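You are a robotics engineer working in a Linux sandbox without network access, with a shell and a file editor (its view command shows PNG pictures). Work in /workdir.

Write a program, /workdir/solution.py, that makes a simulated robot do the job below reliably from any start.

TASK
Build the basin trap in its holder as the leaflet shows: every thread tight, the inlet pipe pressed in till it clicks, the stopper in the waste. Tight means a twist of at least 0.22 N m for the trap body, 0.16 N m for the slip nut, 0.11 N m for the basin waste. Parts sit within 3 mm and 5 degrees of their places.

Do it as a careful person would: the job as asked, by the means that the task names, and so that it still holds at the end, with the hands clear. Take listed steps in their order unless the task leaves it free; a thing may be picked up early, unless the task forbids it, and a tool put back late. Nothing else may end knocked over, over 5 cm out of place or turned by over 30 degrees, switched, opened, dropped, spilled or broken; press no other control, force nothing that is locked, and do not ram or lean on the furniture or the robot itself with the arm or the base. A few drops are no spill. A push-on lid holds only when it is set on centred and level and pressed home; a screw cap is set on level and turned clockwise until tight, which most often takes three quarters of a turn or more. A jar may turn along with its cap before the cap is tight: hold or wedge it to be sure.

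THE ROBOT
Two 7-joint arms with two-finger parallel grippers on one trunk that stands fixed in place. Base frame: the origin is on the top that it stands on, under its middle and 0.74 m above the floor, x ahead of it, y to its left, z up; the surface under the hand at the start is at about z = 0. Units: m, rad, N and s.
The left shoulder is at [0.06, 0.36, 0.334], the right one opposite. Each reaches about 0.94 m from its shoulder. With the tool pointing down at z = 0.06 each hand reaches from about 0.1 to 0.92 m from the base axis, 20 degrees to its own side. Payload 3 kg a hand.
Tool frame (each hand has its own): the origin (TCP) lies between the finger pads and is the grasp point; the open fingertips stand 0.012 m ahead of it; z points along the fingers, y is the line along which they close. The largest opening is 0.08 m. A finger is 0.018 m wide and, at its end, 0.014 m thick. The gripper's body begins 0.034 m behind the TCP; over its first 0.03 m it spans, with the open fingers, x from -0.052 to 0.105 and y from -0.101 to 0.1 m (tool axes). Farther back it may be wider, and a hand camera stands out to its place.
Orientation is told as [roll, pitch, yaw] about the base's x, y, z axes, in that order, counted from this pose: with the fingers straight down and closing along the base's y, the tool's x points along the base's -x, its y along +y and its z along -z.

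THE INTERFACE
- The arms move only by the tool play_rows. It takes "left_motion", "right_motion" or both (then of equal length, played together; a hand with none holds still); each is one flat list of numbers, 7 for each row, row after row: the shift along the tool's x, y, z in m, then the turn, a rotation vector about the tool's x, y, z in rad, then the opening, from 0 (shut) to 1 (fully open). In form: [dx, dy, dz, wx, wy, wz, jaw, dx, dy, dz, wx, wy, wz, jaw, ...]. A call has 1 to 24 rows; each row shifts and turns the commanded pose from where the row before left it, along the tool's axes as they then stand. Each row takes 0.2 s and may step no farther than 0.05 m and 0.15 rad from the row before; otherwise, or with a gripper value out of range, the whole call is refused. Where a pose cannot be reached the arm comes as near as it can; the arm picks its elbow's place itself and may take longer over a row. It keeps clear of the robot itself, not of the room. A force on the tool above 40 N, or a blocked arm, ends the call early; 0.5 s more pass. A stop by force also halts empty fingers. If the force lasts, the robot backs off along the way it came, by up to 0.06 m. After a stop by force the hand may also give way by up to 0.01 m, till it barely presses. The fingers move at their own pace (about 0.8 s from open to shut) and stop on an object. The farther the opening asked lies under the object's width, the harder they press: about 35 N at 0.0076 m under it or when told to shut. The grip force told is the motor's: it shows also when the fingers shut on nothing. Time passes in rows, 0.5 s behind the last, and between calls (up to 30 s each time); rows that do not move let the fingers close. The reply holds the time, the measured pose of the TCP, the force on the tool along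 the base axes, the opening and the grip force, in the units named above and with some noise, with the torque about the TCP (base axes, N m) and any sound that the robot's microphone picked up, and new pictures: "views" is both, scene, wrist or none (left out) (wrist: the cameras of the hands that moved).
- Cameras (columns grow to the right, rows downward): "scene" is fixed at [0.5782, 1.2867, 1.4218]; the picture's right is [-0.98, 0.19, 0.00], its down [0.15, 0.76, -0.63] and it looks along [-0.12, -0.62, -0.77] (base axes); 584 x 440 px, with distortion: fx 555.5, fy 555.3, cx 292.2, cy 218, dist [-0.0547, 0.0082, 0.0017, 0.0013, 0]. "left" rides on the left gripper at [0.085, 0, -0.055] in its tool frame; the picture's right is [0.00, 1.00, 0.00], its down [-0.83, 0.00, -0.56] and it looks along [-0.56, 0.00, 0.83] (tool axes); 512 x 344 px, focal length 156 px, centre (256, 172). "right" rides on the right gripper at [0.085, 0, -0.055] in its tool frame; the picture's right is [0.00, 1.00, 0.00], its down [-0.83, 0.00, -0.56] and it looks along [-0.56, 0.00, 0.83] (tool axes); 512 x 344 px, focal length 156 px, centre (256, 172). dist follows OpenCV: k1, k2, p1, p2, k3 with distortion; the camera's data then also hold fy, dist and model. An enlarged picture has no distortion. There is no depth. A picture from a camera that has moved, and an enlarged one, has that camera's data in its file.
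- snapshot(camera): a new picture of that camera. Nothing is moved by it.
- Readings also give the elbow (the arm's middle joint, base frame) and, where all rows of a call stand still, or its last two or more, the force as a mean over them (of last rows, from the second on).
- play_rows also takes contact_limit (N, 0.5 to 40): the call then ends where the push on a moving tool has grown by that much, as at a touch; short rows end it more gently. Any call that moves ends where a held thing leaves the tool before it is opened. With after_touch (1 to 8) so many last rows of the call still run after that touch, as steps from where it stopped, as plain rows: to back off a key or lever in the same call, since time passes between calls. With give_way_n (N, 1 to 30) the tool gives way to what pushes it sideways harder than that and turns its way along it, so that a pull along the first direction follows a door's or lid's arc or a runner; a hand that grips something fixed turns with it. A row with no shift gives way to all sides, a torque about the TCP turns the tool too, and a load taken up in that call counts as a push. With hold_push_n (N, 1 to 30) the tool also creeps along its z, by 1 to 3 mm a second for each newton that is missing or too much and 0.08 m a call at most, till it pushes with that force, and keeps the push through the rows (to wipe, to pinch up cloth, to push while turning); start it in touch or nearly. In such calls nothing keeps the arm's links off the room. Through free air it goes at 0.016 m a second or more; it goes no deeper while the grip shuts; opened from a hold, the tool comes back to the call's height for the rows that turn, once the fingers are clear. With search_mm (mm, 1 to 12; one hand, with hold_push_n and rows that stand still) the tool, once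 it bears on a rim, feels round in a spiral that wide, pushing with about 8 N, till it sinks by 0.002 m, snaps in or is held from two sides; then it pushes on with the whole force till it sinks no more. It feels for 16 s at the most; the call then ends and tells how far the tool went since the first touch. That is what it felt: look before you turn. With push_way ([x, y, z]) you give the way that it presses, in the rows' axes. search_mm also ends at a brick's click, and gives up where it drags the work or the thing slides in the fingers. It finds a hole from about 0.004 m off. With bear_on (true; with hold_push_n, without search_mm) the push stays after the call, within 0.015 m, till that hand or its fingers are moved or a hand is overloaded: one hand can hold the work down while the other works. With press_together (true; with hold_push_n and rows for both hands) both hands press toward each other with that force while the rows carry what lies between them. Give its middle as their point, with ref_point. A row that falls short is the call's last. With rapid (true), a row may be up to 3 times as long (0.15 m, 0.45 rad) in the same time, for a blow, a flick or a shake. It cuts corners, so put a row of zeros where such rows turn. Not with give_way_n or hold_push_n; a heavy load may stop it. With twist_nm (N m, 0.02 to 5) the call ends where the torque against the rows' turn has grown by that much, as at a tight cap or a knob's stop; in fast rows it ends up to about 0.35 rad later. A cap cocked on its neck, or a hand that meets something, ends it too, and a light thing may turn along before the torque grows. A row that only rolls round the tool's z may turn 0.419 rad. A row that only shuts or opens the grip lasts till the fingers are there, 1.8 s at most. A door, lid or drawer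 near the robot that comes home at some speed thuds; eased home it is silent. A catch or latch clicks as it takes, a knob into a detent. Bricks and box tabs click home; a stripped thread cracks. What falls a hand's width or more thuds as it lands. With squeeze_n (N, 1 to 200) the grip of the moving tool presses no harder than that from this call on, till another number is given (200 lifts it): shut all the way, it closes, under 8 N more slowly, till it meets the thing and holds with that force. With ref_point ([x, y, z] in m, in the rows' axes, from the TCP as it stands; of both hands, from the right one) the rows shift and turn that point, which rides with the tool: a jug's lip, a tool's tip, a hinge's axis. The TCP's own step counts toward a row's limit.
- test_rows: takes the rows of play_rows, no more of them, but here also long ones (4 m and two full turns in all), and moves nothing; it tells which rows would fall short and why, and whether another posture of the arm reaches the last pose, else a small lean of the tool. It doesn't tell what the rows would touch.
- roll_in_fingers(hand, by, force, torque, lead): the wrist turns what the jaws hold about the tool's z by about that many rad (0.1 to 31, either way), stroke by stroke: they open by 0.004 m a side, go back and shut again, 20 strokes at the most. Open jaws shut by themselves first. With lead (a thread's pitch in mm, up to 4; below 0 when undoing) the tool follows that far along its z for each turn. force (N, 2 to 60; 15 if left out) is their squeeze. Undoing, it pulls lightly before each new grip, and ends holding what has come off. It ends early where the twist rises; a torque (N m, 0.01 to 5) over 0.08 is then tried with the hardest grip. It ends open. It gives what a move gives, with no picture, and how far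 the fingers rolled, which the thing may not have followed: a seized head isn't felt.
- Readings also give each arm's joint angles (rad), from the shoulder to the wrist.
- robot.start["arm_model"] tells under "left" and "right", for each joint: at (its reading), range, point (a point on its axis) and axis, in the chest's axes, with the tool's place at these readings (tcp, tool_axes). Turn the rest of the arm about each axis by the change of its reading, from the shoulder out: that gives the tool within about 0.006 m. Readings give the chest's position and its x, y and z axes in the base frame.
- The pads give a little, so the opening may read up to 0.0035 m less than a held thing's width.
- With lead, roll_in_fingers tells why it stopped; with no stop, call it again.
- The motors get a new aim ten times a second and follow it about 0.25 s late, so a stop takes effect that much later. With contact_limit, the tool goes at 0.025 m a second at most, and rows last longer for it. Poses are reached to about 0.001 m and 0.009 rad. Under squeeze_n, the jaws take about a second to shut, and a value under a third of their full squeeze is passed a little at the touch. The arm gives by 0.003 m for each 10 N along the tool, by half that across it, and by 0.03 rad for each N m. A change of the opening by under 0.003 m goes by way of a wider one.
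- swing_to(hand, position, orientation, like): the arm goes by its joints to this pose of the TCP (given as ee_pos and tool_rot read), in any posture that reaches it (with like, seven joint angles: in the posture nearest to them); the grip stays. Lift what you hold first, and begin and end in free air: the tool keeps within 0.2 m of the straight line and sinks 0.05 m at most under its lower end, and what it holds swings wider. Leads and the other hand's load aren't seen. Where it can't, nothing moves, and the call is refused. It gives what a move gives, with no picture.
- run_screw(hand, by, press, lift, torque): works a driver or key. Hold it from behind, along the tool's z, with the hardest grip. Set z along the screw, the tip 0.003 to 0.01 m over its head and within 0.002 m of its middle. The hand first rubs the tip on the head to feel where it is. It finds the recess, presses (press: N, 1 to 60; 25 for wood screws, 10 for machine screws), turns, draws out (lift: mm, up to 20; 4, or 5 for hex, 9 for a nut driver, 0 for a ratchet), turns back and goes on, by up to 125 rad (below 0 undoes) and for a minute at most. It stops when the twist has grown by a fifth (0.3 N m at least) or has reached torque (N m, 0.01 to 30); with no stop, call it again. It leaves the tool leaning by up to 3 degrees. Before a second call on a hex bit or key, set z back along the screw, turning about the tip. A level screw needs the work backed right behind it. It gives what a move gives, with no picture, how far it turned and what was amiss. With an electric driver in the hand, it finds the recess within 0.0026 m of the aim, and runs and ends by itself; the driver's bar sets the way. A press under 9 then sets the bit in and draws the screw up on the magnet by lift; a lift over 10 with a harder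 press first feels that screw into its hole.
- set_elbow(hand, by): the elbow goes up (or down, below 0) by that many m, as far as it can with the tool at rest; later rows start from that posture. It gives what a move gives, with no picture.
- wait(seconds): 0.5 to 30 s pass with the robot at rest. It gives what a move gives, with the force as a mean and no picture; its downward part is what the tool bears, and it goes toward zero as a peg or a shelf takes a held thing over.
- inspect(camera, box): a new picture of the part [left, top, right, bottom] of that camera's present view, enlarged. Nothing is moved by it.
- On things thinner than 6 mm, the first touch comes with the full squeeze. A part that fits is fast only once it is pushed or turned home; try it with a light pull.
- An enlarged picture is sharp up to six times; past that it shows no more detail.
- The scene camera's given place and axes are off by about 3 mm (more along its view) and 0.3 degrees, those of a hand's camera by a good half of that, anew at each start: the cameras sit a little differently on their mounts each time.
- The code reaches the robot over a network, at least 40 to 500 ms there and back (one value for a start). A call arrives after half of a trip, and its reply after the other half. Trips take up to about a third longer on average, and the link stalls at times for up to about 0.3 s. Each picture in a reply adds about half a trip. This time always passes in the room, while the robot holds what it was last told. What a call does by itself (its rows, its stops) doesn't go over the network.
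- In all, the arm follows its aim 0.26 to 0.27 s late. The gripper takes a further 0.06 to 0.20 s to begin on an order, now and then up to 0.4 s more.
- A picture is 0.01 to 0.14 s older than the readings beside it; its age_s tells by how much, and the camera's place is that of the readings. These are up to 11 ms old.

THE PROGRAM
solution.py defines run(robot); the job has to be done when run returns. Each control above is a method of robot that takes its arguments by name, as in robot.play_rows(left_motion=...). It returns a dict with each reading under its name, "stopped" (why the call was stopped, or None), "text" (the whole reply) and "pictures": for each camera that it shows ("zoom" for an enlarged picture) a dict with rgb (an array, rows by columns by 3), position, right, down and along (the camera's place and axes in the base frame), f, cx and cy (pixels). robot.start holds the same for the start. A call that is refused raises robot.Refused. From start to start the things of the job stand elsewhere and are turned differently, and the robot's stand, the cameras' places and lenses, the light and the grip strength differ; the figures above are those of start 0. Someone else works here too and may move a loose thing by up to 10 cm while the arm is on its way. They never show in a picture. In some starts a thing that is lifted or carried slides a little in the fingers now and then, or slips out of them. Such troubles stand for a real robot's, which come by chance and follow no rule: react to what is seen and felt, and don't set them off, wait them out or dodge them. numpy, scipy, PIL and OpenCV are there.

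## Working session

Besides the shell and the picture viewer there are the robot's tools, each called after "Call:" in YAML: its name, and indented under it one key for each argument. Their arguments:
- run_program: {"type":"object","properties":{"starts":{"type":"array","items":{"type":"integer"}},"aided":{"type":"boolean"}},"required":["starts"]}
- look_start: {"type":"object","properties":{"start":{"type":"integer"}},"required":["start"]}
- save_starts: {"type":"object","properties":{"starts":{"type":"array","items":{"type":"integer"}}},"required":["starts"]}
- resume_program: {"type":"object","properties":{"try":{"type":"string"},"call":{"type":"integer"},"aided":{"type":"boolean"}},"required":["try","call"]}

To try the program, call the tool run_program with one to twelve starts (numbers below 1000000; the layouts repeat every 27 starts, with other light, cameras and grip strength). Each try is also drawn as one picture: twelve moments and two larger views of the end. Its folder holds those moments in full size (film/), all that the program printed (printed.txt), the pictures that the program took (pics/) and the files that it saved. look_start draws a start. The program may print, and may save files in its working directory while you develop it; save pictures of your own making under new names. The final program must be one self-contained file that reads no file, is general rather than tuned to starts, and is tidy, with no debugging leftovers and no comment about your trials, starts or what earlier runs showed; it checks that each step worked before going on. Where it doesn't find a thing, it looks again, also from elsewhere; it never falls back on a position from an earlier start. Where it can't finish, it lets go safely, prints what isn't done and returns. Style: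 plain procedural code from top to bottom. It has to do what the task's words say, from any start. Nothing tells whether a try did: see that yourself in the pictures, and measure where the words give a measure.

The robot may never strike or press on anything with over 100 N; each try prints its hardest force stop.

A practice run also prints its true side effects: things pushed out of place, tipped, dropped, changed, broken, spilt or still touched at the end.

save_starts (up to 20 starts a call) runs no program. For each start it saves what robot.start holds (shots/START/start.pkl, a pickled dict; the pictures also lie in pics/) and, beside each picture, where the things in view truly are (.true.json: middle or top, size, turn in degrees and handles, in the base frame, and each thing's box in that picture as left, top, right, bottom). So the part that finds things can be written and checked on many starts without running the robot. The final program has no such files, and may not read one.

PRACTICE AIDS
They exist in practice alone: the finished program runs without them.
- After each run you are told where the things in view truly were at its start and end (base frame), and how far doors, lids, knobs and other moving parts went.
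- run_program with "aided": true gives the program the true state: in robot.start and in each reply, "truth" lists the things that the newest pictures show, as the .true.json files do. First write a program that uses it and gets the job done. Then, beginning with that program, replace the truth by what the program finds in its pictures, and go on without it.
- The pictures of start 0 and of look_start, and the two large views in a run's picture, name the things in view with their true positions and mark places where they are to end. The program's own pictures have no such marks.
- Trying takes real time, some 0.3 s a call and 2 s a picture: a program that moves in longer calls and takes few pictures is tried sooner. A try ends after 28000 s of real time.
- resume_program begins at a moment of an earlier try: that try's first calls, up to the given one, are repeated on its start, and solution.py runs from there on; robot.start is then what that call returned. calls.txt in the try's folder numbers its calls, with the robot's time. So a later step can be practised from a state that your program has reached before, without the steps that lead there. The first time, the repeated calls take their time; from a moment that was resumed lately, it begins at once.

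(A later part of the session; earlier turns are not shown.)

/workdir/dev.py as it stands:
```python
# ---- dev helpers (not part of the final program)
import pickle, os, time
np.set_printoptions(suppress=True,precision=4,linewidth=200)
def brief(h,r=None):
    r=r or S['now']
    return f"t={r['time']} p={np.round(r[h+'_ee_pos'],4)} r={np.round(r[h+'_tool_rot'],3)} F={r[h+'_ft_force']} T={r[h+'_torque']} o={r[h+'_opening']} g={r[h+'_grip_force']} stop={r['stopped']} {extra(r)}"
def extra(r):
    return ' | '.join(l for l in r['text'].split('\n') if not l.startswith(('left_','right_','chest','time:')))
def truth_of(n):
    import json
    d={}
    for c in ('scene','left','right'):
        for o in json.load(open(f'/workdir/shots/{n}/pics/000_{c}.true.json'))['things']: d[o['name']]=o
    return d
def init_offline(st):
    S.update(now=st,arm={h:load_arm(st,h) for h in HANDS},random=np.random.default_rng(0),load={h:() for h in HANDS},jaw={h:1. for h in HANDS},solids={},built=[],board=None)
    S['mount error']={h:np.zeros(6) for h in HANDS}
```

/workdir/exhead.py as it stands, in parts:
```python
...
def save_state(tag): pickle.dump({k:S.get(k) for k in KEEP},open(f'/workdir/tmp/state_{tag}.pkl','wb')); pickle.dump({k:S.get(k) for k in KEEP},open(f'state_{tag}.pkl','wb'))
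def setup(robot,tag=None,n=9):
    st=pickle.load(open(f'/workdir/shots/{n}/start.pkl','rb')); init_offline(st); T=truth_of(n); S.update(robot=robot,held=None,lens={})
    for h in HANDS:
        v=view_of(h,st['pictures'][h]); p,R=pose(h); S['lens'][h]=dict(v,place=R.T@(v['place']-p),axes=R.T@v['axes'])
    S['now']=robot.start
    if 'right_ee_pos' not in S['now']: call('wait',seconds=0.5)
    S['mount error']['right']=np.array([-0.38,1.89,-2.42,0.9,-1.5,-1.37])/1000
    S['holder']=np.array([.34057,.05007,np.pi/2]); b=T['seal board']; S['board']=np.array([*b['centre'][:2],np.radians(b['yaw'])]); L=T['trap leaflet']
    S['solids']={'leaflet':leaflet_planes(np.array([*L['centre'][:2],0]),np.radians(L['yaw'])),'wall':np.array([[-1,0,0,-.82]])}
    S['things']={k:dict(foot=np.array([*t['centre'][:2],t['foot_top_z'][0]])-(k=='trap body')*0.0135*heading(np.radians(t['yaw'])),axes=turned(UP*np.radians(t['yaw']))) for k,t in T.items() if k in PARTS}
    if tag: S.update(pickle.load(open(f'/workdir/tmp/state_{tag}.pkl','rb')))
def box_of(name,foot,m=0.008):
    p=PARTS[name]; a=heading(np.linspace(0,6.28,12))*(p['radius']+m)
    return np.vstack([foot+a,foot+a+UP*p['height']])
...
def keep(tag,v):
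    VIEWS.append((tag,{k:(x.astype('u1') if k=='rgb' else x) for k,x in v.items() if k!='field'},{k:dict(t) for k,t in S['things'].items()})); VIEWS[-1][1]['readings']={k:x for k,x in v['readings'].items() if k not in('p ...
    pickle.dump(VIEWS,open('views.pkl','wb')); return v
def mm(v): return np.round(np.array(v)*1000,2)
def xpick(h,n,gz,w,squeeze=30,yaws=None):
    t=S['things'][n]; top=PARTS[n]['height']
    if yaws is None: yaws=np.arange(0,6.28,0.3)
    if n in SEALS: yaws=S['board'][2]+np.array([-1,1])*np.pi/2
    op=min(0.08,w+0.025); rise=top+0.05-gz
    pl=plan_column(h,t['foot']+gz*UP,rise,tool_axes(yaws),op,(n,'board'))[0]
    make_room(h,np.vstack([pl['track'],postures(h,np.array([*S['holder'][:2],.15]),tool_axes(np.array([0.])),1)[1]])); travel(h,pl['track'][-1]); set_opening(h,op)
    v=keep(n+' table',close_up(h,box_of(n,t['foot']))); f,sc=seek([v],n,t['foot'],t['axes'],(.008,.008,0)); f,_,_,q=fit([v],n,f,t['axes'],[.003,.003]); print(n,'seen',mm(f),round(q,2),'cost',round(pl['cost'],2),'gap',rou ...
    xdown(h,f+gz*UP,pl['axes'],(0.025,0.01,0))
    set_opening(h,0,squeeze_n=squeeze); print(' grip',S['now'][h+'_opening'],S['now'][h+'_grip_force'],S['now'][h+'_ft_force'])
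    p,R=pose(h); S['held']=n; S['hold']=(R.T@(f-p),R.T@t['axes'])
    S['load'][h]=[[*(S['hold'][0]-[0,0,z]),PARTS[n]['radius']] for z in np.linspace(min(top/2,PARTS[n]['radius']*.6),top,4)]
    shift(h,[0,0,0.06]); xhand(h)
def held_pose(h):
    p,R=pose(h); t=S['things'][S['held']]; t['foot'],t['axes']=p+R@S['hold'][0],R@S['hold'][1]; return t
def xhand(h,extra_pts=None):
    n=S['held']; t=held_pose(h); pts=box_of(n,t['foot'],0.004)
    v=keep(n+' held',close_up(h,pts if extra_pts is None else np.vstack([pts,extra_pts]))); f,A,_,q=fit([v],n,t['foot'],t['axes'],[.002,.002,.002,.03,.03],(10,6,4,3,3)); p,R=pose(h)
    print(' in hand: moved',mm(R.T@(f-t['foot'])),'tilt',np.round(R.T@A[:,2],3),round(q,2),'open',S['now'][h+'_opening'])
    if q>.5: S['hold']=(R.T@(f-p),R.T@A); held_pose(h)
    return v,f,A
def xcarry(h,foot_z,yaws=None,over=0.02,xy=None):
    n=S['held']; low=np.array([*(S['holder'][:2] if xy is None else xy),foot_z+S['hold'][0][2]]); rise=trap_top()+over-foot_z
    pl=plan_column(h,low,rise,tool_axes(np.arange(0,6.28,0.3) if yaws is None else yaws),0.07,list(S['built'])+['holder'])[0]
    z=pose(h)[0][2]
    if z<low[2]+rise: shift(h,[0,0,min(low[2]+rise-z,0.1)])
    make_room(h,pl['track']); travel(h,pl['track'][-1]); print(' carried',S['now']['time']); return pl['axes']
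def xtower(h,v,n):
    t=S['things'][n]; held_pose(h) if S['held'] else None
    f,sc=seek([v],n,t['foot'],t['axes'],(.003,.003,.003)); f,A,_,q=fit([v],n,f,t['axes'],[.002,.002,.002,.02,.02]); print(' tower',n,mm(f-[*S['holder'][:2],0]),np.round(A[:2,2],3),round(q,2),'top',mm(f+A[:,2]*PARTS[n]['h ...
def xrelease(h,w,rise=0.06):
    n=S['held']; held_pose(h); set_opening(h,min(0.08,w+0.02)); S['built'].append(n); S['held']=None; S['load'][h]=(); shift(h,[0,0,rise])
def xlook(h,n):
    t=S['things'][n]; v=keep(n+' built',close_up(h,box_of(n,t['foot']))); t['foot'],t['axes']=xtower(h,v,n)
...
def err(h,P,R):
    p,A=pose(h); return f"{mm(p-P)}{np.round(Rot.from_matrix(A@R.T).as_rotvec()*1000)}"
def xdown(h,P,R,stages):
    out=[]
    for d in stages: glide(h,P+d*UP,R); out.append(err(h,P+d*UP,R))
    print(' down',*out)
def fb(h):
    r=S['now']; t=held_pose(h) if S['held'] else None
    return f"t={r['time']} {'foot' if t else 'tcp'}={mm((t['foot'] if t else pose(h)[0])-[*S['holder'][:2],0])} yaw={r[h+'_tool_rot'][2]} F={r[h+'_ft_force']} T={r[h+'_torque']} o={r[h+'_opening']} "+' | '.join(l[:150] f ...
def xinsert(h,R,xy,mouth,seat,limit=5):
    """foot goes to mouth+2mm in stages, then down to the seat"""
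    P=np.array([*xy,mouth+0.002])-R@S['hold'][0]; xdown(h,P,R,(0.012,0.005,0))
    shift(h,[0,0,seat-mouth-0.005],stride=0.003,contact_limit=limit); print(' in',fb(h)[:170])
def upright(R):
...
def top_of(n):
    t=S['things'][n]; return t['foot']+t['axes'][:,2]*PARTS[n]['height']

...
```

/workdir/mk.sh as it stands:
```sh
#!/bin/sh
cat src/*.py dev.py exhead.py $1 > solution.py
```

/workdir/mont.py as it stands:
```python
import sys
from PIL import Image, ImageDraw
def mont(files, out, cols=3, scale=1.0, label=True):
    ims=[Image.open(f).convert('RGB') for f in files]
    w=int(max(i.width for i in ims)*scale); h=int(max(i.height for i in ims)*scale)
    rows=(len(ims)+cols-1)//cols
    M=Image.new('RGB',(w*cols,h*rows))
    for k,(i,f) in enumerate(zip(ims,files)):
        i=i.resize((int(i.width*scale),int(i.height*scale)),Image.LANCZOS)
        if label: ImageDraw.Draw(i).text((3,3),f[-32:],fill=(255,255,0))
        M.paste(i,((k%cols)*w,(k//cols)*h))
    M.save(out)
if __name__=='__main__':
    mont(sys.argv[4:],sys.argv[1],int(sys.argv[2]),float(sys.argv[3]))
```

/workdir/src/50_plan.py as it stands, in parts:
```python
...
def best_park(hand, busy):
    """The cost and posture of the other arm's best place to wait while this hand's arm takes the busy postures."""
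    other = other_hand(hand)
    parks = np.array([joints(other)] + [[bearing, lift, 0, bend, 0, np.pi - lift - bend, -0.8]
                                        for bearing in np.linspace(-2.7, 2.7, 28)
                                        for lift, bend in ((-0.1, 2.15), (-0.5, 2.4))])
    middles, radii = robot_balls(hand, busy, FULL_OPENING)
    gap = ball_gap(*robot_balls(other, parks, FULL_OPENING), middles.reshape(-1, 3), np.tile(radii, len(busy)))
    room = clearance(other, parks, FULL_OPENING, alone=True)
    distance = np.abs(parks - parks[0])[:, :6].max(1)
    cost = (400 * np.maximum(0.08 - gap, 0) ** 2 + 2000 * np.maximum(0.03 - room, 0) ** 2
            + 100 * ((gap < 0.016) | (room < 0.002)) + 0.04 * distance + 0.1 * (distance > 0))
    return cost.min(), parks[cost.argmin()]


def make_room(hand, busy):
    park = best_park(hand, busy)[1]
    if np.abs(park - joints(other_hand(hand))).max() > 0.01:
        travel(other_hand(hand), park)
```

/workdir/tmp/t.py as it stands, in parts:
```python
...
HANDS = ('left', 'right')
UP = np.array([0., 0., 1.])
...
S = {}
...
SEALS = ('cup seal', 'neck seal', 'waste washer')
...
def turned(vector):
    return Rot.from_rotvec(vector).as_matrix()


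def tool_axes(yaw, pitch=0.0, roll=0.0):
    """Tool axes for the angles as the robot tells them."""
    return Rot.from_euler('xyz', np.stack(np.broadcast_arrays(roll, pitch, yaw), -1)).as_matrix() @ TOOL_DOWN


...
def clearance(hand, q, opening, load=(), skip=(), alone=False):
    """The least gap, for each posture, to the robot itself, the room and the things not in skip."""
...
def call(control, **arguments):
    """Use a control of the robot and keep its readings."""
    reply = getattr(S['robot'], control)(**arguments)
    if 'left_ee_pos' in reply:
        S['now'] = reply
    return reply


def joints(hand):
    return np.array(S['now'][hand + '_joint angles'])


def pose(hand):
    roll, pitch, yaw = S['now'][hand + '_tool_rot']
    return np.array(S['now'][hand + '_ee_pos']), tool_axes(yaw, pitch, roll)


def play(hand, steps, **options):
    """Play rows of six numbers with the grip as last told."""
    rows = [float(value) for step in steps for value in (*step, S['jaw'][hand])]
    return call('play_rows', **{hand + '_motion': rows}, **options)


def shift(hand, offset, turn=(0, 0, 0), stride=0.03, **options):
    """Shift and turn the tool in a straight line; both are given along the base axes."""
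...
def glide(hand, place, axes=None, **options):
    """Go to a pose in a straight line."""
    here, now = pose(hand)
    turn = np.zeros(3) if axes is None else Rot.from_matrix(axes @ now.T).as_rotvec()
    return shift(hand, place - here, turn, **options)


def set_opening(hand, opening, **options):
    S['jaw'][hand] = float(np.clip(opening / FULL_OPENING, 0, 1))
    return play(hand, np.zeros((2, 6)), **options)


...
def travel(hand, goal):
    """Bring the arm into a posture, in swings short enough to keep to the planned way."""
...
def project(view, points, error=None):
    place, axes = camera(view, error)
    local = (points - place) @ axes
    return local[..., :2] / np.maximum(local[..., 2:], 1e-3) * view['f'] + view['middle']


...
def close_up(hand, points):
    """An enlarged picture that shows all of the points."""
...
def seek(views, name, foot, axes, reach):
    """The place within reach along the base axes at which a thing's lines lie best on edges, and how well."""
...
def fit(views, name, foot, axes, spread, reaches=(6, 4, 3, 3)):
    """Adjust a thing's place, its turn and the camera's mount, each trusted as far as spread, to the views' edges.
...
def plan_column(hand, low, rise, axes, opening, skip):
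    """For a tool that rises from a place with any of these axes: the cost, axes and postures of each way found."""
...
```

Call:
resume_program:
  try: "010_start9"
  call: 59

```text
start 9: the program ran to its end; ended at 89 s after 5 calls; force stops 0; side effects: bt basket is still touched; picture: runs/011_start9/film.png
truly, at the start (base frame, m): trap cup middle [0.197, 0.065, 0.026], turned -43.0 degrees; hair catcher middle [0.34, 0.501, 0.026], turned -18.0 degrees; cup seal middle [0.306, 0.32, 0.02], turned -80.0 degrees; dip pipe middle [0.325, -0.125, 0.055], turned -84.0 degrees; neck seal middle [0.319, 0.246, 0.021], turned -80.0 degrees; waste washer middle [0.33, 0.177, 0.02], turned -80.0 degrees; waste stopper middle [0.164, 0.227, 0.014], turned 78.0 degrees; trap body middle [0.481, 0.302, 0.037], turned 80.0 degrees; slip nut middle [0.456, -0.071, 0.012], turned 53.0 degrees; inlet pipe middle [0.453, -0.199, 0.024], turned -72.0 degrees; basin waste middle [0.173, -0.106, 0.019], turned -32.0 degrees; trap leaflet middle [0.627, -0.031, 0.133], turned -97.0 degrees; seal board middle [0.318, 0.25, 0.009], turned -80.0 degrees
truly, at the end (base frame, m): trap cup middle [0.341, 0.05, 0.036], turned -90.0 degrees; hair catcher middle [0.341, 0.05, 0.049], turned -18.0 degrees; dip pipe middle [0.325, -0.125, 0.055], turned -84.0 degrees; neck seal middle [0.319, 0.246, 0.021], turned -80.0 degrees; waste stopper middle [0.164, 0.227, 0.014], turned 78.0 degrees; trap body middle [0.481, 0.302, 0.037], turned 80.0 degrees; slip nut middle [0.456, -0.071, 0.012], turned 53.0 degrees; inlet pipe middle [0.453, -0.199, 0.024], turned -72.0 degrees; basin waste middle [0.173, -0.106, 0.019], turned -32.0 degrees; seal board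 middle [0.318, 0.25, 0.009], turned -80.0 degrees; trap leaflet middle [0.627, -0.031, 0.133], turned -97.0 degrees
 in hand: moved [0.37 0.15 0.56] tilt [ 0.007 -0.011 -1.   ] 0.92 open 0.0391
t=85.6 foot=[ 0.31 -0.07 23.96] yaw=-1.487 F=[0.7, -0.7, 2.2] T=[0.01, 0.1, 0.01] o=0.0391 
t=87.3 foot=[ 0.3  -0.23 23.86] yaw=-1.487 F=[-0.5, 0.8, 4.9] T=[-0.02, 0.13, -0.04] o=0.0391 
t=89.0 foot=[ 0.5  -0.48 23.76] yaw=-1.487 F=[-1.7, 2.6, 11.4] T=[-0.02, 0.21, 0.05] o=0.0391 
 in hand: moved [ 0.25  0.07 -0.07] tilt [ 0.007 -0.01  -1.   ] 0.96 open 0.0391
```

```bash
cd /workdir && python3 - <<'E'
p='/workdir/exhead.py'; s=open(p).read()
s=s.replace("""    shift(h,[0,0,seat-mouth-0.005],stride=0.003,contact_limit=limit); print(' in',fb(h)[:170])""","""    for k in range(3):
        z=pose(h)[0][2]; play(h,np.zeros((6,6)),hold_push_n=limit); print(' in',fb(h)[:170])
        if z-pose(h)[0][2]<0.001 or held_pose(h)['foot'][2]<seat+0.001: break""")
s=s.replace("def setup(robot,tag=None,n=9):","def mark(tag): save_state(tag); print('== state',tag,'t',S['now']['time'])\ndef setup(robot,tag=None,n=9):")
open(p,'w').write(s)
E
cat > ex5.py <<'E'
def run(robot):
    setup(robot,'b'); h='left'
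    xrelease(h,0.04); xlook(h,'hair catcher'); xlook(h,'trap cup'); mark('c'); h='right'
    xpick(h,'cup seal',0.009,0.058,12)
    R=xcarry(h,0.05,over=0.03); c=top_of('trap cup'); v,f,A=xhand(h,box_of('trap cup',c-.03*UP)); S['things']['trap cup']['foot']=xtower(h,v,'trap cup')[0]; c=top_of('trap cup')
    xinsert(h,R,c[:2],c[2],0.05,2); mark('d'); xhand(h)
    xrelease(h,0.058); xlook(h,'cup seal'); mark('e')
    if S['things']['cup seal']['foot'][2]>0.052: return
    xpick(h,'trap body',0.076,0.038,30)
    R=xcarry(h,0.05,over=0.02); c=top_of('trap cup'); v,f,A=xhand(h,box_of('trap cup',c-.03*UP)); xtower(h,v,'trap cup'); xtower(h,v,'cup seal')
    xinsert(h,R,c[:2],c[2],0.05,4); mark('f'); xhand(h)
E
./mk.sh ex5.py
```

```text
(no output)
```

Call:
resume_program:
  try: "011_start9"
  call: 62

```text
start 9: the program crashed; ended at 91 s after 4 calls; force stops 0; side effects: none; picture: runs/012_start9/film.png
truly, at the start (base frame, m): trap cup middle [0.197, 0.065, 0.026], turned -43.0 degrees; hair catcher middle [0.34, 0.501, 0.026], turned -18.0 degrees; cup seal middle [0.306, 0.32, 0.02], turned -80.0 degrees; dip pipe middle [0.325, -0.125, 0.055], turned -84.0 degrees; neck seal middle [0.319, 0.246, 0.021], turned -80.0 degrees; waste washer middle [0.33, 0.177, 0.02], turned -80.0 degrees; waste stopper middle [0.164, 0.227, 0.014], turned 78.0 degrees; trap body middle [0.481, 0.302, 0.037], turned 80.0 degrees; slip nut middle [0.456, -0.071, 0.012], turned 53.0 degrees; inlet pipe middle [0.453, -0.199, 0.024], turned -72.0 degrees; basin waste middle [0.173, -0.106, 0.019], turned -32.0 degrees; trap leaflet middle [0.627, -0.031, 0.133], turned -97.0 degrees; seal board middle [0.318, 0.25, 0.009], turned -80.0 degrees
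truly, at the end (base frame, m): trap cup middle [0.341, 0.05, 0.036], turned -90.0 degrees; hair catcher middle [0.341, 0.05, 0.049], turned -18.0 degrees; cup seal middle [0.306, 0.32, 0.02], turned -80.0 degrees; dip pipe middle [0.325, -0.125, 0.055], turned -84.0 degrees; waste washer middle [0.33, 0.177, 0.02], turned -80.0 degrees; waste stopper middle [0.164, 0.227, 0.014], turned 78.0 degrees; trap body middle [0.481, 0.302, 0.037], turned 80.0 degrees; slip nut middle [0.456, -0.071, 0.012], turned 53.0 degrees; inlet pipe middle [0.453, -0.199, 0.024], turned -72.0 degrees; basin waste middle [0.173, -0.106, 0.019], turned -32.0 degrees; seal board middle [0.318, 0.25, 0.009], turned -80.0 degrees; trap leaflet middle [0.627, -0.031, 0.133], turned -97.0 degrees
 tower hair catcher [ 0.26  0.58 23.89] [ 0.    -0.004] 0.97 top [ 0.27  0.39 75.89]
 tower trap cup [-0.18  0.87 10.31] [-0.001  0.003] 0.82 top [-0.23  1.04 62.31]
== state c t 90.2
Traceback (most recent call last):
  File "solution.py", line 943, in run
    xpick(h,'cup seal',0.009,0.058,12)
    ~~~~~^^^^^^^^^^^^^^^^^^^^^^^^^^^^^
  File "solution.py", line 879, in xpick
    pl=plan_column(h,t['foot']+gz*UP,rise,tool_axes(yaws),op,(n,'board'))[0]
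       ~~~~~~~~~~~~~~~~~~~~~~~~~~~~~~~~~~~~~~~~~~~~~~~~~~~~~~~~~~~~~~~~~~^^^
IndexError: list index out of range
```

```bash
cd /workdir && d=$(ls -d runs/* | tail -1); cat $d/printed.txt | cut -c1-260 | head -12; tail -1 $d/calls.txt;  python3 mont.py tmp/a.png 3 0.8 $(ls $d/pics/*zoom*.png | tail -9)
```

```text
 tower hair catcher [ 0.26  0.58 23.89] [ 0.    -0.004] 0.97 top [ 0.27  0.39 75.89]
 tower trap cup [-0.18  0.87 10.31] [-0.001  0.003] 0.82 top [-0.23  1.04 62.31]
== state c t 90.2
Traceback (most recent call last):
  File "solution.py", line 943, in run
    xpick(h,'cup seal',0.009,0.058,12)
    ~~~~~^^^^^^^^^^^^^^^^^^^^^^^^^^^^^
  File "solution.py", line 879, in xpick
66 90.9 s inspect
```

View /workdir/tmp/a.png

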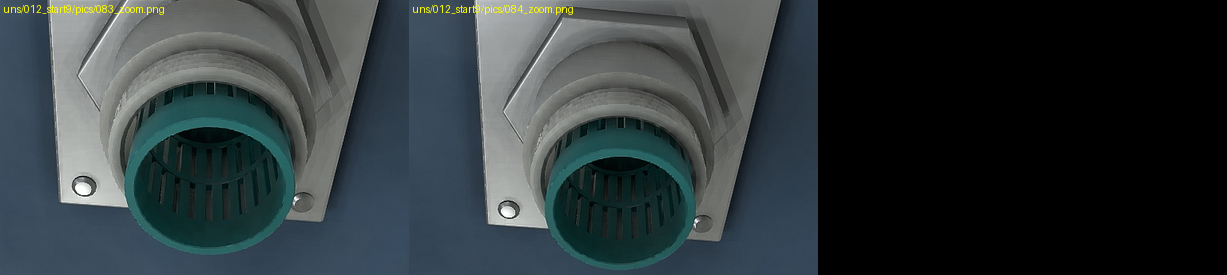

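```bash
cd /workdir && sed -i "s/op=min(0.08,w+0.025); rise/op=min(0.08,w+(0.011 if n in SEALS else 0.025)); rise/" exhead.py && cat > ex5.py <<'E'
def run(robot):
    setup(robot,'c'); h='right'
    xpick(h,'cup seal',0.009,0.058,12)
    R=xcarry(h,0.05,over=0.03); c=top_of('trap cup'); v,f,A=xhand(h,box_of('trap cup',c-.03*UP)); S['things']['trap cup']['foot']=xtower(h,v,'trap cup')[0]; c=top_of('trap cup')
    xinsert(h,R,c[:2],c[2],0.05,2); mark('d'); xhand(h)
    xrelease(h,0.058); xlook(h,'cup seal'); mark('e')
    if S['things']['cup seal']['foot'][2]>0.052: return
    xpick(h,'trap body',0.076,0.038,30)
    R=xcarry(h,0.05,over=0.02); c=top_of('trap cup'); v,f,A=xhand(h,box_of('trap cup',c-.03*UP)); xtower(h,v,'trap cup'); xtower(h,v,'cup seal')
    xinsert(h,R,c[:2],c[2],0.05,4); mark('f'); xhand(h)
E
./mk.sh ex5.py; cat > tmp/f5.py <<'E'
class Rb: start=pickle.load(open('/workdir/shots/9/start.pkl','rb'))
setup(Rb,'c')
for n,gz,op in (('cup seal',.009,.069),('trap body',.076,.063),('dip pipe',.1,.057),('neck seal',.009,.05),('slip nut',.016,.075),('inlet pipe',.044,.075),('waste washer',.009,.052),('basin waste',.036,.08),('waste stopper',.027,.04)):
    yaws=S['board'][2]+np.array([-1,1])*np.pi/2 if n in SEALS else np.arange(0,6.28,0.3)
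    print(n,[[(round(p['cost'],2),round(p['gap'],3)) for p in plan_column(h,S['things'][n]['foot']+gz*UP,0.05,tool_axes(yaws),op,(n,'board'))[:1]] for h in HANDS])
E
cat src/*.py dev.py exhead.py tmp/f5.py > tmp/t.py; time python3 tmp/t.py | sed 's/np.float64//g'
```

```text
cup seal [[], [((2.34), (0.004))]]
trap body [[((0.0), (0.093))], [((0.65), (0.052))]]
dip pipe [[((0.0), (0.084))], [((0.21), (0.095))]]
neck seal [[((3.79), (0.005))], [((1.89), (0.005))]]
slip nut [[((0.1), (0.032))], [((0.1), (0.032))]]
inlet pipe [[((0.06), (0.042))], [((0.0), (0.043))]]
waste washer [[((2.86), (0.0))], [((2.35), (0.0))]]
basin waste [[((0.1), (0.034))], [((2.7), (0.02))]]
waste stopper [[], [((0.01), (0.038))]]
real	0m7.157s
user	0m4.825s
sys	0m0.366s
```

Call:
resume_program:
  try: "012_start9"
  call: 64

```text
start 9: the program ran to its end; ended at 128 s after 27 calls; force stops 1, the hardest at 48 N; side effects: none; picture: runs/013_start9/film.png
truly, at the start (base frame, m): trap cup middle [0.197, 0.065, 0.026], turned -43.0 degrees; hair catcher middle [0.34, 0.501, 0.026], turned -18.0 degrees; cup seal middle [0.306, 0.32, 0.02], turned -80.0 degrees; dip pipe middle [0.325, -0.125, 0.055], turned -84.0 degrees; neck seal middle [0.319, 0.246, 0.021], turned -80.0 degrees; waste washer middle [0.33, 0.177, 0.02], turned -80.0 degrees; waste stopper middle [0.164, 0.227, 0.014], turned 78.0 degrees; trap body middle [0.481, 0.302, 0.037], turned 80.0 degrees; slip nut middle [0.456, -0.071, 0.012], turned 53.0 degrees; inlet pipe middle [0.453, -0.199, 0.024], turned -72.0 degrees; basin waste middle [0.173, -0.106, 0.019], turned -32.0 degrees; trap leaflet middle [0.627, -0.031, 0.133], turned -97.0 degrees; seal board middle [0.318, 0.25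, 0.009], turned -80.0 degrees
truly, at the end (base frame, m): trap cup middle [0.341, 0.05, 0.036], turned -90.0 degrees; hair catcher middle [0.341, 0.05, 0.049], turned -18.0 degrees; cup seal middle [0.341, 0.051, 0.058], turned -131.0 degrees; dip pipe middle [0.325, -0.125, 0.055], turned -84.0 degrees; neck seal middle [0.318, 0.246, 0.021], turned -80.0 degrees; waste washer middle [0.33, 0.177, 0.02], turned -80.0 degrees; waste stopper middle [0.164, 0.227, 0.014], turned 78.0 degrees; trap body middle [0.481, 0.302, 0.037], turned 80.0 degrees; slip nut middle [0.456, -0.071, 0.012], turned 53.0 degrees; inlet pipe middle [0.453, -0.199, 0.024], turned -72.0 degrees; basin waste middle [0.173, -0.106, 0.019], turned -32.0 degrees; seal board middle [0.318, 0.251, 0.009], turned -80.0 degrees; trap leaflet middle [0.627, -0.031, 0.133], turned -97.0 degrees
cup seal seen [306.34 319.33  18.  ] 0.85 cost 2.34 gap 0.004
 down [-0.64  0.47 -0.3 ][-0.  1.  0.] [-0.64 -0.53 -0.8 ][-2.  1.  0.] [0.56 0.07 0.9 ][-0.  1.  0.]
 grip 0.0267 10.5 [0.3, -1.0, 0.2]
 in hand: moved [ 0.26  0.08 -0.48] tilt [ 0.004 -0.004 -1.   ] 0.19 open 0.0266
 carried 119.6
 in hand: moved [-0.26 -0.11 -0.75] tilt [-0.002 -0.003 -1.   ] 0.22 open 0.0266
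 tower trap cup [ 0.32  0.33 10.04] [ 0.007 -0.008] 0.71 top [ 0.7  -0.09 62.03]
 down [0.83 0.91 1.16][-2.  2. -2.] [0.43 1.11 7.26][ 2. -2.  3.] [ 1.33  1.81 12.66][3. 0. 2.]
 in t=124.8 foot=[ 1.58  2.32 76.8 ] yaw=2.404 F=[0.4, -0.3, 0.3] T=[0.02, -0.02, 0.0] o=0.0266 stops so far: 1, the hardest at 48 N
== state d t 124.8
 in hand: moved [-0.18 -0.22 -0.03] tilt [ 0.003  0.    -1.   ] 0.19 open 0.0266
 tower cup seal [ 3.96  5.46 73.54] [ 0.004 -0.003] 0.19 top [ 3.98  5.45 77.54]
== state e t 127.7
```

```bash
cd /workdir && d=$(ls -d runs/* | tail -1); cat $d/printed.txt | cut -c1-260 | head -12; tail -1 $d/calls.txt;  python3 mont.py tmp/a.png 3 0.8 $(ls $d/pics/*zoom*.png | tail -9)
```

```text
cup seal seen [306.34 319.33  18.  ] 0.85 cost 2.34 gap 0.004
 down [-0.64  0.47 -0.3 ][-0.  1.  0.] [-0.64 -0.53 -0.8 ][-2.  1.  0.] [0.56 0.07 0.9 ][-0.  1.  0.]
 grip 0.0267 10.5 [0.3, -1.0, 0.2]
 in hand: moved [ 0.26  0.08 -0.48] tilt [ 0.004 -0.004 -1.   ] 0.19 open 0.0266
 carried 119.6
 in hand: moved [-0.26 -0.11 -0.75] tilt [-0.002 -0.003 -1.   ] 0.22 open 0.0266
 tower trap cup [ 0.32  0.33 10.04] [ 0.007 -0.008] 0.71 top [ 0.7  -0.09 62.03]
 down [0.83 0.91 1.16][-2.  2. -2.] [0.43 1.11 7.26][ 2. -2.  3.] [ 1.33  1.81 12.66][3. 0. 2.]
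 in t=124.8 foot=[ 1.58  2.32 76.8 ] yaw=2.404 F=[0.4, -0.3, 0.3] T=[0.02, -0.02, 0.0] o=0.0266 stops so far: 1, the hardest at 48 N
== state d t 124.8
 in hand: moved [-0.18 -0.22 -0.03] tilt [ 0.003  0.    -1.   ] 0.19 open 0.0266
 tower cup seal [ 3.96  5.46 73.54] [ 0.004 -0.003] 0.19 top [ 3.98  5.45 77.54]
91 127.8 s inspect
```

View /workdir/tmp/a.png

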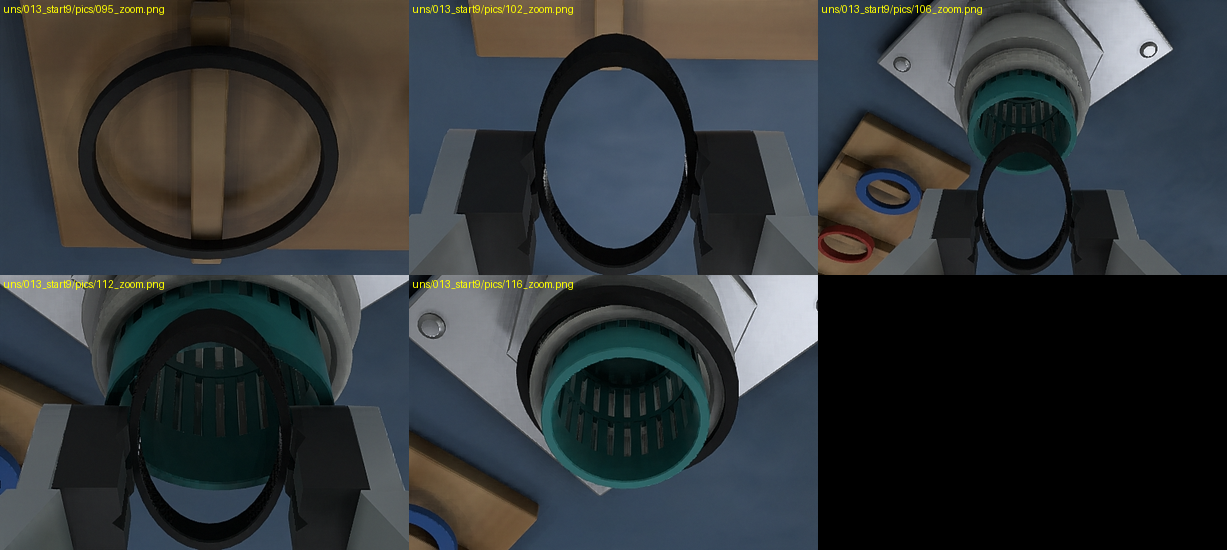

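```bash
cd /workdir
python3 - <<'E'
p='/workdir/exhead.py'; s=open(p).read()
s=s.replace("set_opening(h,0,squeeze_n=squeeze); print","set_opening(h,w-0.0015 if n in SEALS else 0,squeeze_n=squeeze); print")
s=s.replace("glide(h,P+d*UP,R); out.append(err(h,P+d*UP,R))","glide(h,P+d*UP,R,contact_limit=6); out.append(err(h,P+d*UP,R)+('STOP' if S['now']['stopped'] else ''))")
open(p,'w').write(s)
E
sed -i "s/xpick(h,'cup seal',0.009,0.058,12)/xpick(h,'cup seal',0.009,0.058,30)/; s/    xinsert(h,R,c\[:2\],c\[2\],0.05,2); mark('d'); xhand(h)/    xinsert(h,R,c[:2],c[2],0.05,2); mark('d'); xhand(h)/" ex5.py; ./mk.sh ex5.py
```

```text
(no output)
```

Call:
resume_program:
  try: "012_start9"
  call: 64

```text
start 9: the program ran to its end; ended at 161 s after 51 calls; force stops 0; side effects: bt body is still touched; picture: runs/014_start9/film.png
truly, at the start (base frame, m): trap cup middle [0.197, 0.065, 0.026], turned -43.0 degrees; hair catcher middle [0.34, 0.501, 0.026], turned -18.0 degrees; cup seal middle [0.306, 0.32, 0.02], turned -80.0 degrees; dip pipe middle [0.325, -0.125, 0.055], turned -84.0 degrees; neck seal middle [0.319, 0.246, 0.021], turned -80.0 degrees; waste washer middle [0.33, 0.177, 0.02], turned -80.0 degrees; waste stopper middle [0.164, 0.227, 0.014], turned 78.0 degrees; trap body middle [0.481, 0.302, 0.037], turned 80.0 degrees; slip nut middle [0.456, -0.071, 0.012], turned 53.0 degrees; inlet pipe middle [0.453, -0.199, 0.024], turned -72.0 degrees; basin waste middle [0.173, -0.106, 0.019], turned -32.0 degrees; trap leaflet middle [0.627, -0.031, 0.133], turned -97.0 degrees; seal board middle [0.318, 0.25, 0.009], turned -80.0 degrees
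truly, at the end (base frame, m): trap cup middle [0.341, 0.05, 0.036], turned -90.0 degrees; hair catcher middle [0.341, 0.05, 0.049], turned -14.0 degrees; cup seal middle [0.305, 0.319, 0.02], turned -81.0 degrees; dip pipe middle [0.325, -0.125, 0.055], turned -84.0 degrees; neck seal middle [0.319, 0.246, 0.021], turned -80.0 degrees; waste washer middle [0.33, 0.177, 0.02], turned -80.0 degrees; waste stopper middle [0.164, 0.227, 0.014], turned 78.0 degrees; trap body middle [0.348, 0.039, 0.096], turned -58.0 degrees; slip nut middle [0.456, -0.071, 0.012], turned 53.0 degrees; inlet pipe middle [0.453, -0.199, 0.024], turned -72.0 degrees; basin waste middle [0.173, -0.106, 0.019], turned -32.0 degrees; seal board middle [0.318, 0.25, 0.009], turned -80.0 degrees; trap leaflet middle [0.627, -0.031, 0.133], turned -97.0 degrees
cup seal seen [306.51 319.59  18.  ] 0.85 cost 2.34 gap 0.004
 down [-1.11  0.71 -0.4 ][-2. -2.  2.] [-0.41 -0.89 -0.7 ][ 1.  6. -3.] [0.39 0.41 0.8 ][ 3. -4. -4.]
 grip 0.0561 0.7 [-0.5, -0.6, 1.1]
 in hand: moved [ 0.42 -0.69 -0.55] tilt [ 0.004  0.036 -0.999] 0.33 open 0.0563
 carried 119.0
 in hand: moved [-0.83 -0.1  -0.82] tilt [ 0.004  0.001 -1.   ] 0.08 open 0.0562
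 tower trap cup [0.47 0.38 9.96] [ 0.007 -0.006] 0.68 top [ 0.82  0.07 61.96]
 down [ 1.82  0.19 -0.16][-2.  6. -2.] [-0.18 -0.31  0.24][ 0. -3.  7.] [-0.18  1.29 -0.26][ 0. -3. -2.]
 in t=125.1 foot=[ 0.17  1.85 58.3 ] yaw=2.398 F=[-0.3, -0.4, 0.0] T=[-0.01, -0.01, -0.02] o=0.0562 
 in t=127.0 foot=[ 0.27  1.95 54.  ] yaw=2.398 F=[-0.1, 0.5, 0.3] T=[0.01, 0.01, 0.02] o=0.0562 
 in t=128.8 foot=[ 0.05  1.73 52.6 ] yaw=2.398 F=[-0.7, -0.2, 2.3] T=[-0.08, 0.03, 0.0] o=0.0562 
== state d t 128.8
 in hand: moved [-0.27  0.07 -0.5 ] tilt [ 0.002 -0.004 -1.   ] 0.4 open 0.0562
 tower cup seal [-1.19  3.54 50.67] [ 0.006 -0.003] 0.39 top [-1.16  3.53 54.67]
== state e t 131.7
trap body seen [479.02 289.01   0.  ] 0.69 cost 0.65 gap 0.052
 down [ 0.38 -1.21  0.8 ][ 6.  0. -1.] [-0.12  0.89  0.3 ][-3. -2. -1.] [-0.82 -0.71 -0.4 ][-3. -1. -1.]
 grip 0.0387 26.8 [0.3, -0.8, -0.1]
 in hand: moved [ 0.36  0.74 -1.14] tilt [ 0.007 -0.009 -1.   ] 0.62 open 0.0387
 carried 153.3
 in hand: moved [-0.54 -1.49 -0.22] tilt [ 0.009 -0.007 -1.   ] 0.57 open 0.0387
 tower trap cup [-0.14 -0.2   8.47] [-0.001  0.005] 0.74 top [-0.19  0.05 60.46]
 tower cup seal [-1.18  0.41 52.48] [ 0.007 -0.003] 0.58 top [-1.16  0.4  56.48]
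 down [-0.06 -0.67 -1.  ][2. 3. 3.] [-0.96 -0.47  0.5 ][ 6. -4. -3.] [ 0.64 -0.07  0.7 ][-2. -4. -2.]
 in t=159.2 foot=[ 1.15  0.18 60.27] yaw=1.798 F=[-0.9, -0.3, 2.7] T=[0.01, 0.12, -0.02] o=0.0387 
 in t=161.0 foot=[ 1.12  0.3  60.27] yaw=1.798 F=[-0.8, -0.8, 3.7] T=[-0.01, 0.07, 0.0] o=0.0387 
== state f t 161.0
 in hand: moved [-0.09  0.16 -0.03] tilt [ 0.013 -0.007 -1.   ] 0.62 open 0.0387
```

```bash
cd /workdir && d=$(ls -d runs/* | tail -1); cat $d/printed.txt | cut -c1-260 | head -6; tail -1 $d/calls.txt;  python3 mont.py tmp/a.png 3 0.8 $(ls $d/pics/*zoom*.png | tail -9)
```

```text
cup seal seen [306.51 319.59  18.  ] 0.85 cost 2.34 gap 0.004
 down [-1.11  0.71 -0.4 ][-2. -2.  2.] [-0.41 -0.89 -0.7 ][ 1.  6. -3.] [0.39 0.41 0.8 ][ 3. -4. -4.]
 grip 0.0561 0.7 [-0.5, -0.6, 1.1]
 in hand: moved [ 0.42 -0.69 -0.55] tilt [ 0.004  0.036 -0.999] 0.33 open 0.0563
 carried 119.0
 in hand: moved [-0.83 -0.1  -0.82] tilt [ 0.004  0.001 -1.   ] 0.08 open 0.0562
115 161.2 s inspect
```

View /workdir/tmp/a.png

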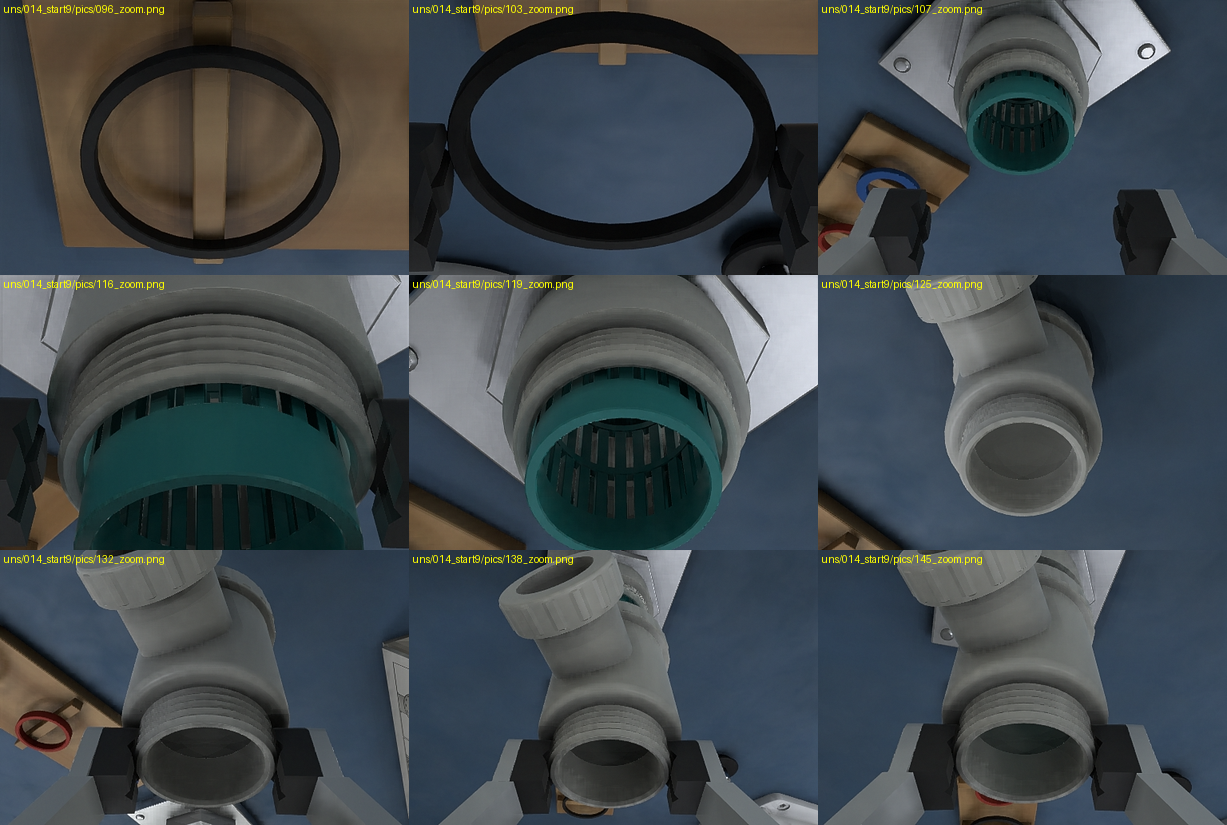

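```bash
cd /workdir && cat > tmp/f4.py <<'E'
class Rb: start=pickle.load(open('/workdir/shots/9/start.pkl','rb'))
setup(Rb)
Vs=pickle.load(open('/workdir/runs/014_start9/views.pkl','rb'))
tag,v,things=Vs[1]
v['rgb']=v['rgb'].astype('f4'); S['things']=things; t=things['cup seal']; S['now']=v['readings']; p,R=pose('right')
for tilt in (-.3,-.2,-.1,0,.1,.2,.3):
    A=turned(R[:,1]*tilt)@t['axes']
    f,sc=seek([v],'cup seal',t['foot'],A,(.006,.006,.006)); f,A,_,q=fit([v],'cup seal',f,A,[.002,.002,.002,.05,.05],(10,6,4,3,3)); print(tilt,round(sc,2),mm(R.T@(f-p)),R.T@A[:,2],round(q,2))
im=np.clip(v['rgb']*2,0,255).astype('u1'); im=cv2.resize(im,None,fx=2,fy=2)
for z in (-.009,0,.009,.012):
  for x in (-.009,0,.009):
    for y in (-.028,.028):
        u=project(v,p+R@[x,y,z]); cv2.circle(im,tuple(int(a*2+1) for a in u),3,(255,0,0) if z!=.012 else (0,255,0),-1)
cv2.imwrite('/workdir/tmp/a.png',im[100:,:,::-1])
E
cat src/*.py dev.py exhead.py tmp/f4.py > tmp/t.py; python3 tmp/t.py
```

```text
-0.3 0.62 [-3.64  0.43 13.61] [ 0.28    0.0038 -0.96  ] 0.27
-0.2 0.64 [-3.94  0.5  15.49] [ 0.2157  0.0173 -0.9763] 0.27
-0.1 0.73 [-1.47  0.38 12.77] [ 0.0912 -0.0132 -0.9957] 0.53
0 0.92 [-2.53  0.44 15.79] [ 0.0268 -0.0139 -0.9995] 0.79
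0.1 0.65 [-8.58  0.63 17.5 ] [-0.0565 -0.0069 -0.9984] 0.39
0.2 0.52 [4.5  2.55 5.95] [-0.1819  0.0091 -0.9833] 0.2
0.3 0.45 [-3.14  2.31  8.54] [-0.2586 -0.008  -0.966 ] 0.2
```

View /workdir/tmp/a.png

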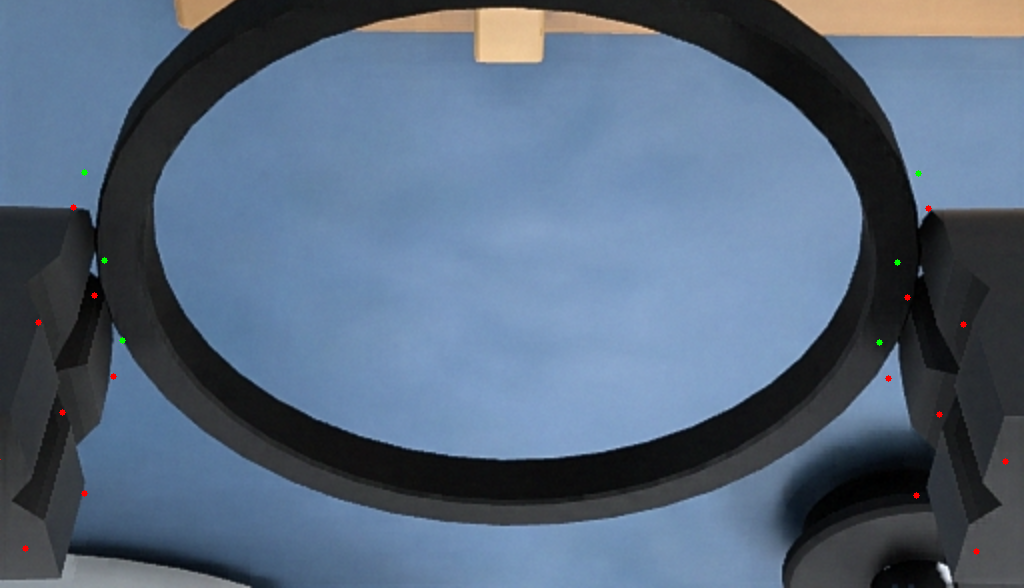

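```bash
cd /workdir && cat > ex5.py <<'E'
def run(robot):
    setup(robot,'c'); h='right'; n='cup seal'; t=S['things'][n]; w=0.058
    pl=plan_column(h,t['foot']+0.009*UP,0.045,tool_axes(S['board'][2]+np.array([-1,1])*np.pi/2),0.069,(n,'board'))[0]
    make_room(h,pl['track']); travel(h,pl['track'][-1]); set_opening(h,0.069); R=pl['axes']
    def see(tag):
        p,R=pose(h); v=keep(tag,close_up(h,box_of(n,p-.004*UP,0.006)))
        f,sc=seek([v],n,p-.004*UP,t['axes'],(.005,.003,.01)); f,A,_,q=fit([v],n,f,t['axes'],[.002,.002,.002,.05,.05],(10,6,4,3,3)); print('  ',tag,S['now']['time'],mm(R.T@(f-p)),np.round(R.T@A[:,2],2)[:2],round(q,2),S['now'][h+'_opening'],S['now'][h+'_grip_force'])
    v=close_up(h,box_of(n,t['foot'])); f,sc=seek([v],n,t['foot'],t['axes'],(.008,.008,0)); f,_,_,q=fit([v],n,f,t['axes'],[.003,.003])
    xdown(h,f+0.008*UP,R,(0.015,0)); shift(h,[0,0,-0.012],stride=0.001,contact_limit=3); print('touch at',pose(h)[0][2],S['now']['stopped'] is not None)
    for gz,sq in ((0.005,0.002),(0.005,0.004),(0.005,0.007),(0.008,0.004),(0.008,0.007)):
        print(gz,sq); xdown(h,f+gz*UP,R,(0.004,0)); set_opening(h,w-sq); see('shut')
        shift(h,[0,0,0.012]); see('up'); call('wait',seconds=6); see('6s')
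        glide(h,f+(gz+0.001)*UP,R); set_opening(h,0.069); shift(h,[0,0,0.03])
        v=close_up(h,box_of(n,f)); f,sc=seek([v],n,f,t['axes'],(.008,.008,0)); f,_,_,q=fit([v],n,f,t['axes'],[.003,.003]); print('  on rib',mm(f),round(q,2))
E
./mk.sh ex5.py
```

```text
(no output)
```

Call:
resume_program:
  try: "012_start9"
  call: 64

```text
start 9: the program crashed; ended at 93 s after 2 calls; force stops 0; side effects: none; picture: runs/015_start9/film.png
truly, at the start (base frame, m): trap cup middle [0.197, 0.065, 0.026], turned -43.0 degrees; hair catcher middle [0.34, 0.501, 0.026], turned -18.0 degrees; cup seal middle [0.306, 0.32, 0.02], turned -80.0 degrees; dip pipe middle [0.325, -0.125, 0.055], turned -84.0 degrees; neck seal middle [0.319, 0.246, 0.021], turned -80.0 degrees; waste washer middle [0.33, 0.177, 0.02], turned -80.0 degrees; waste stopper middle [0.164, 0.227, 0.014], turned 78.0 degrees; trap body middle [0.481, 0.302, 0.037], turned 80.0 degrees; slip nut middle [0.456, -0.071, 0.012], turned 53.0 degrees; inlet pipe middle [0.453, -0.199, 0.024], turned -72.0 degrees; basin waste middle [0.173, -0.106, 0.019], turned -32.0 degrees; trap leaflet middle [0.627, -0.031, 0.133], turned -97.0 degrees; seal board middle [0.318, 0.25, 0.009], turned -80.0 degrees
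truly, at the end (base frame, m): trap cup middle [0.341, 0.05, 0.036], turned -90.0 degrees; hair catcher middle [0.341, 0.05, 0.049], turned -18.0 degrees; cup seal middle [0.306, 0.32, 0.02], turned -80.0 degrees; dip pipe middle [0.325, -0.125, 0.055], turned -84.0 degrees; neck seal middle [0.319, 0.246, 0.021], turned -80.0 degrees; waste washer middle [0.33, 0.177, 0.02], turned -80.0 degrees; waste stopper middle [0.164, 0.227, 0.014], turned 78.0 degrees; trap body middle [0.481, 0.302, 0.037], turned 80.0 degrees; slip nut middle [0.456, -0.071, 0.012], turned 53.0 degrees; inlet pipe middle [0.453, -0.199, 0.024], turned -72.0 degrees; basin waste middle [0.173, -0.106, 0.019], turned -32.0 degrees; trap leaflet middle [0.627, -0.031, 0.133], turned -97.0 degrees; seal board middle [0.318, 0.25, 0.009], turned -80.0 degrees
Traceback (most recent call last):
  File "solution.py", line 943, in run
    make_room(h,pl['track']); travel(h,pl['track'][-1]); set_opening(h,0.069); R=pl['axes']
                              ~~~~~~^^^^^^^^^^^^^^^^^^^
  File "solution.py", line 325, in travel
    raise Trouble('no free way for the %s arm' % hand)
<run_path>.Trouble: no free way for the right arm
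```

```bash
cd /workdir && cat > tmp/f5.py <<'E'
class Rb: start=pickle.load(open('/workdir/shots/9/start.pkl','rb'))
setup(Rb,'c'); h='right'; n='cup seal'; t=S['things'][n]
for pl in plan_column(h,t['foot']+0.009*UP,0.045,tool_axes(S['board'][2]+np.array([-1,1])*np.pi/2),0.069,(n,'board'))[:3]:
    print(pl['track'][-1],pl['gap'],clearance(h,pl['track'],0.08,alone=True),best_park(h,pl['track']))
    c,park=best_park(h,pl['track']); S['now']=dict(S['now']); S['now']['left_joint angles']=park; print(clearance(h,pl['track'],0.08))
E
cat src/*.py dev.py exhead.py tmp/f5.py > tmp/t.py; time python3 tmp/t.py | sed 's/np.float64//g'; cat runs/015_start9/calls.txt | tail -3
```

```text
[ 1.2237  0.8696 -0.      1.4362 -0.0001  0.8358 -2.0925] 0.0042152523592203835 [-0.003   0.0151  0.0368] ((0.3133007406758428), array([ 0.5   , -0.1   ,  0.    ,  2.15  ,  0.    ,  1.0916, -0.8   ]))
[-0.003   0.0151  0.0368]
[ 1.2236  0.8696 -0.      1.4361 -0.0001  0.8358  1.049 ] 0.004215252359220713 [-0.003   0.0151  0.0368] ((0.1857929042391439), array([ 0.5   , -0.1   ,  0.    ,  2.15  ,  0.    ,  1.0916, -0.8   ]))
[-0.003   0.0151  0.0368]
[ 1.2414  0.8698 -0.0225  1.4361  0.0231  0.8359  1.0367] 0.0042152523592047155 [-0.003   0.0151  0.0368] ((0.20989990459411995), array([ 0.5   , -0.1   ,  0.    ,  2.15  ,  0.    ,  1.0916, -0.8   ]))
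[-0.003   0.0151  0.0368]
64 90.2 s play_rows
65 91.8 s swing_to
66 93.0 s swing_to
real	0m2.107s
user	0m1.785s
sys	0m0.328s
```

```bash
cd /workdir && python3 - <<'E'
p='/workdir/src/50_plan.py'; s=open(p).read()
s=s.replace("""    park = best_park(hand, busy)[1]
""","""    park = best_park(hand, np.vstack([busy, np.linspace(joints(hand), busy[0], 6)]))[1]
""")
s=s.replace("+ 0.04 * distance + 0.1 * (distance > 0))","+ 0.04 * distance + 0.1 * (distance > 0)\n            + 0.3 * np.maximum(parks[:, 0], 0))")
open(p,'w').write(s)
E
./mk.sh ex5.py
```

```text
(no output)
```

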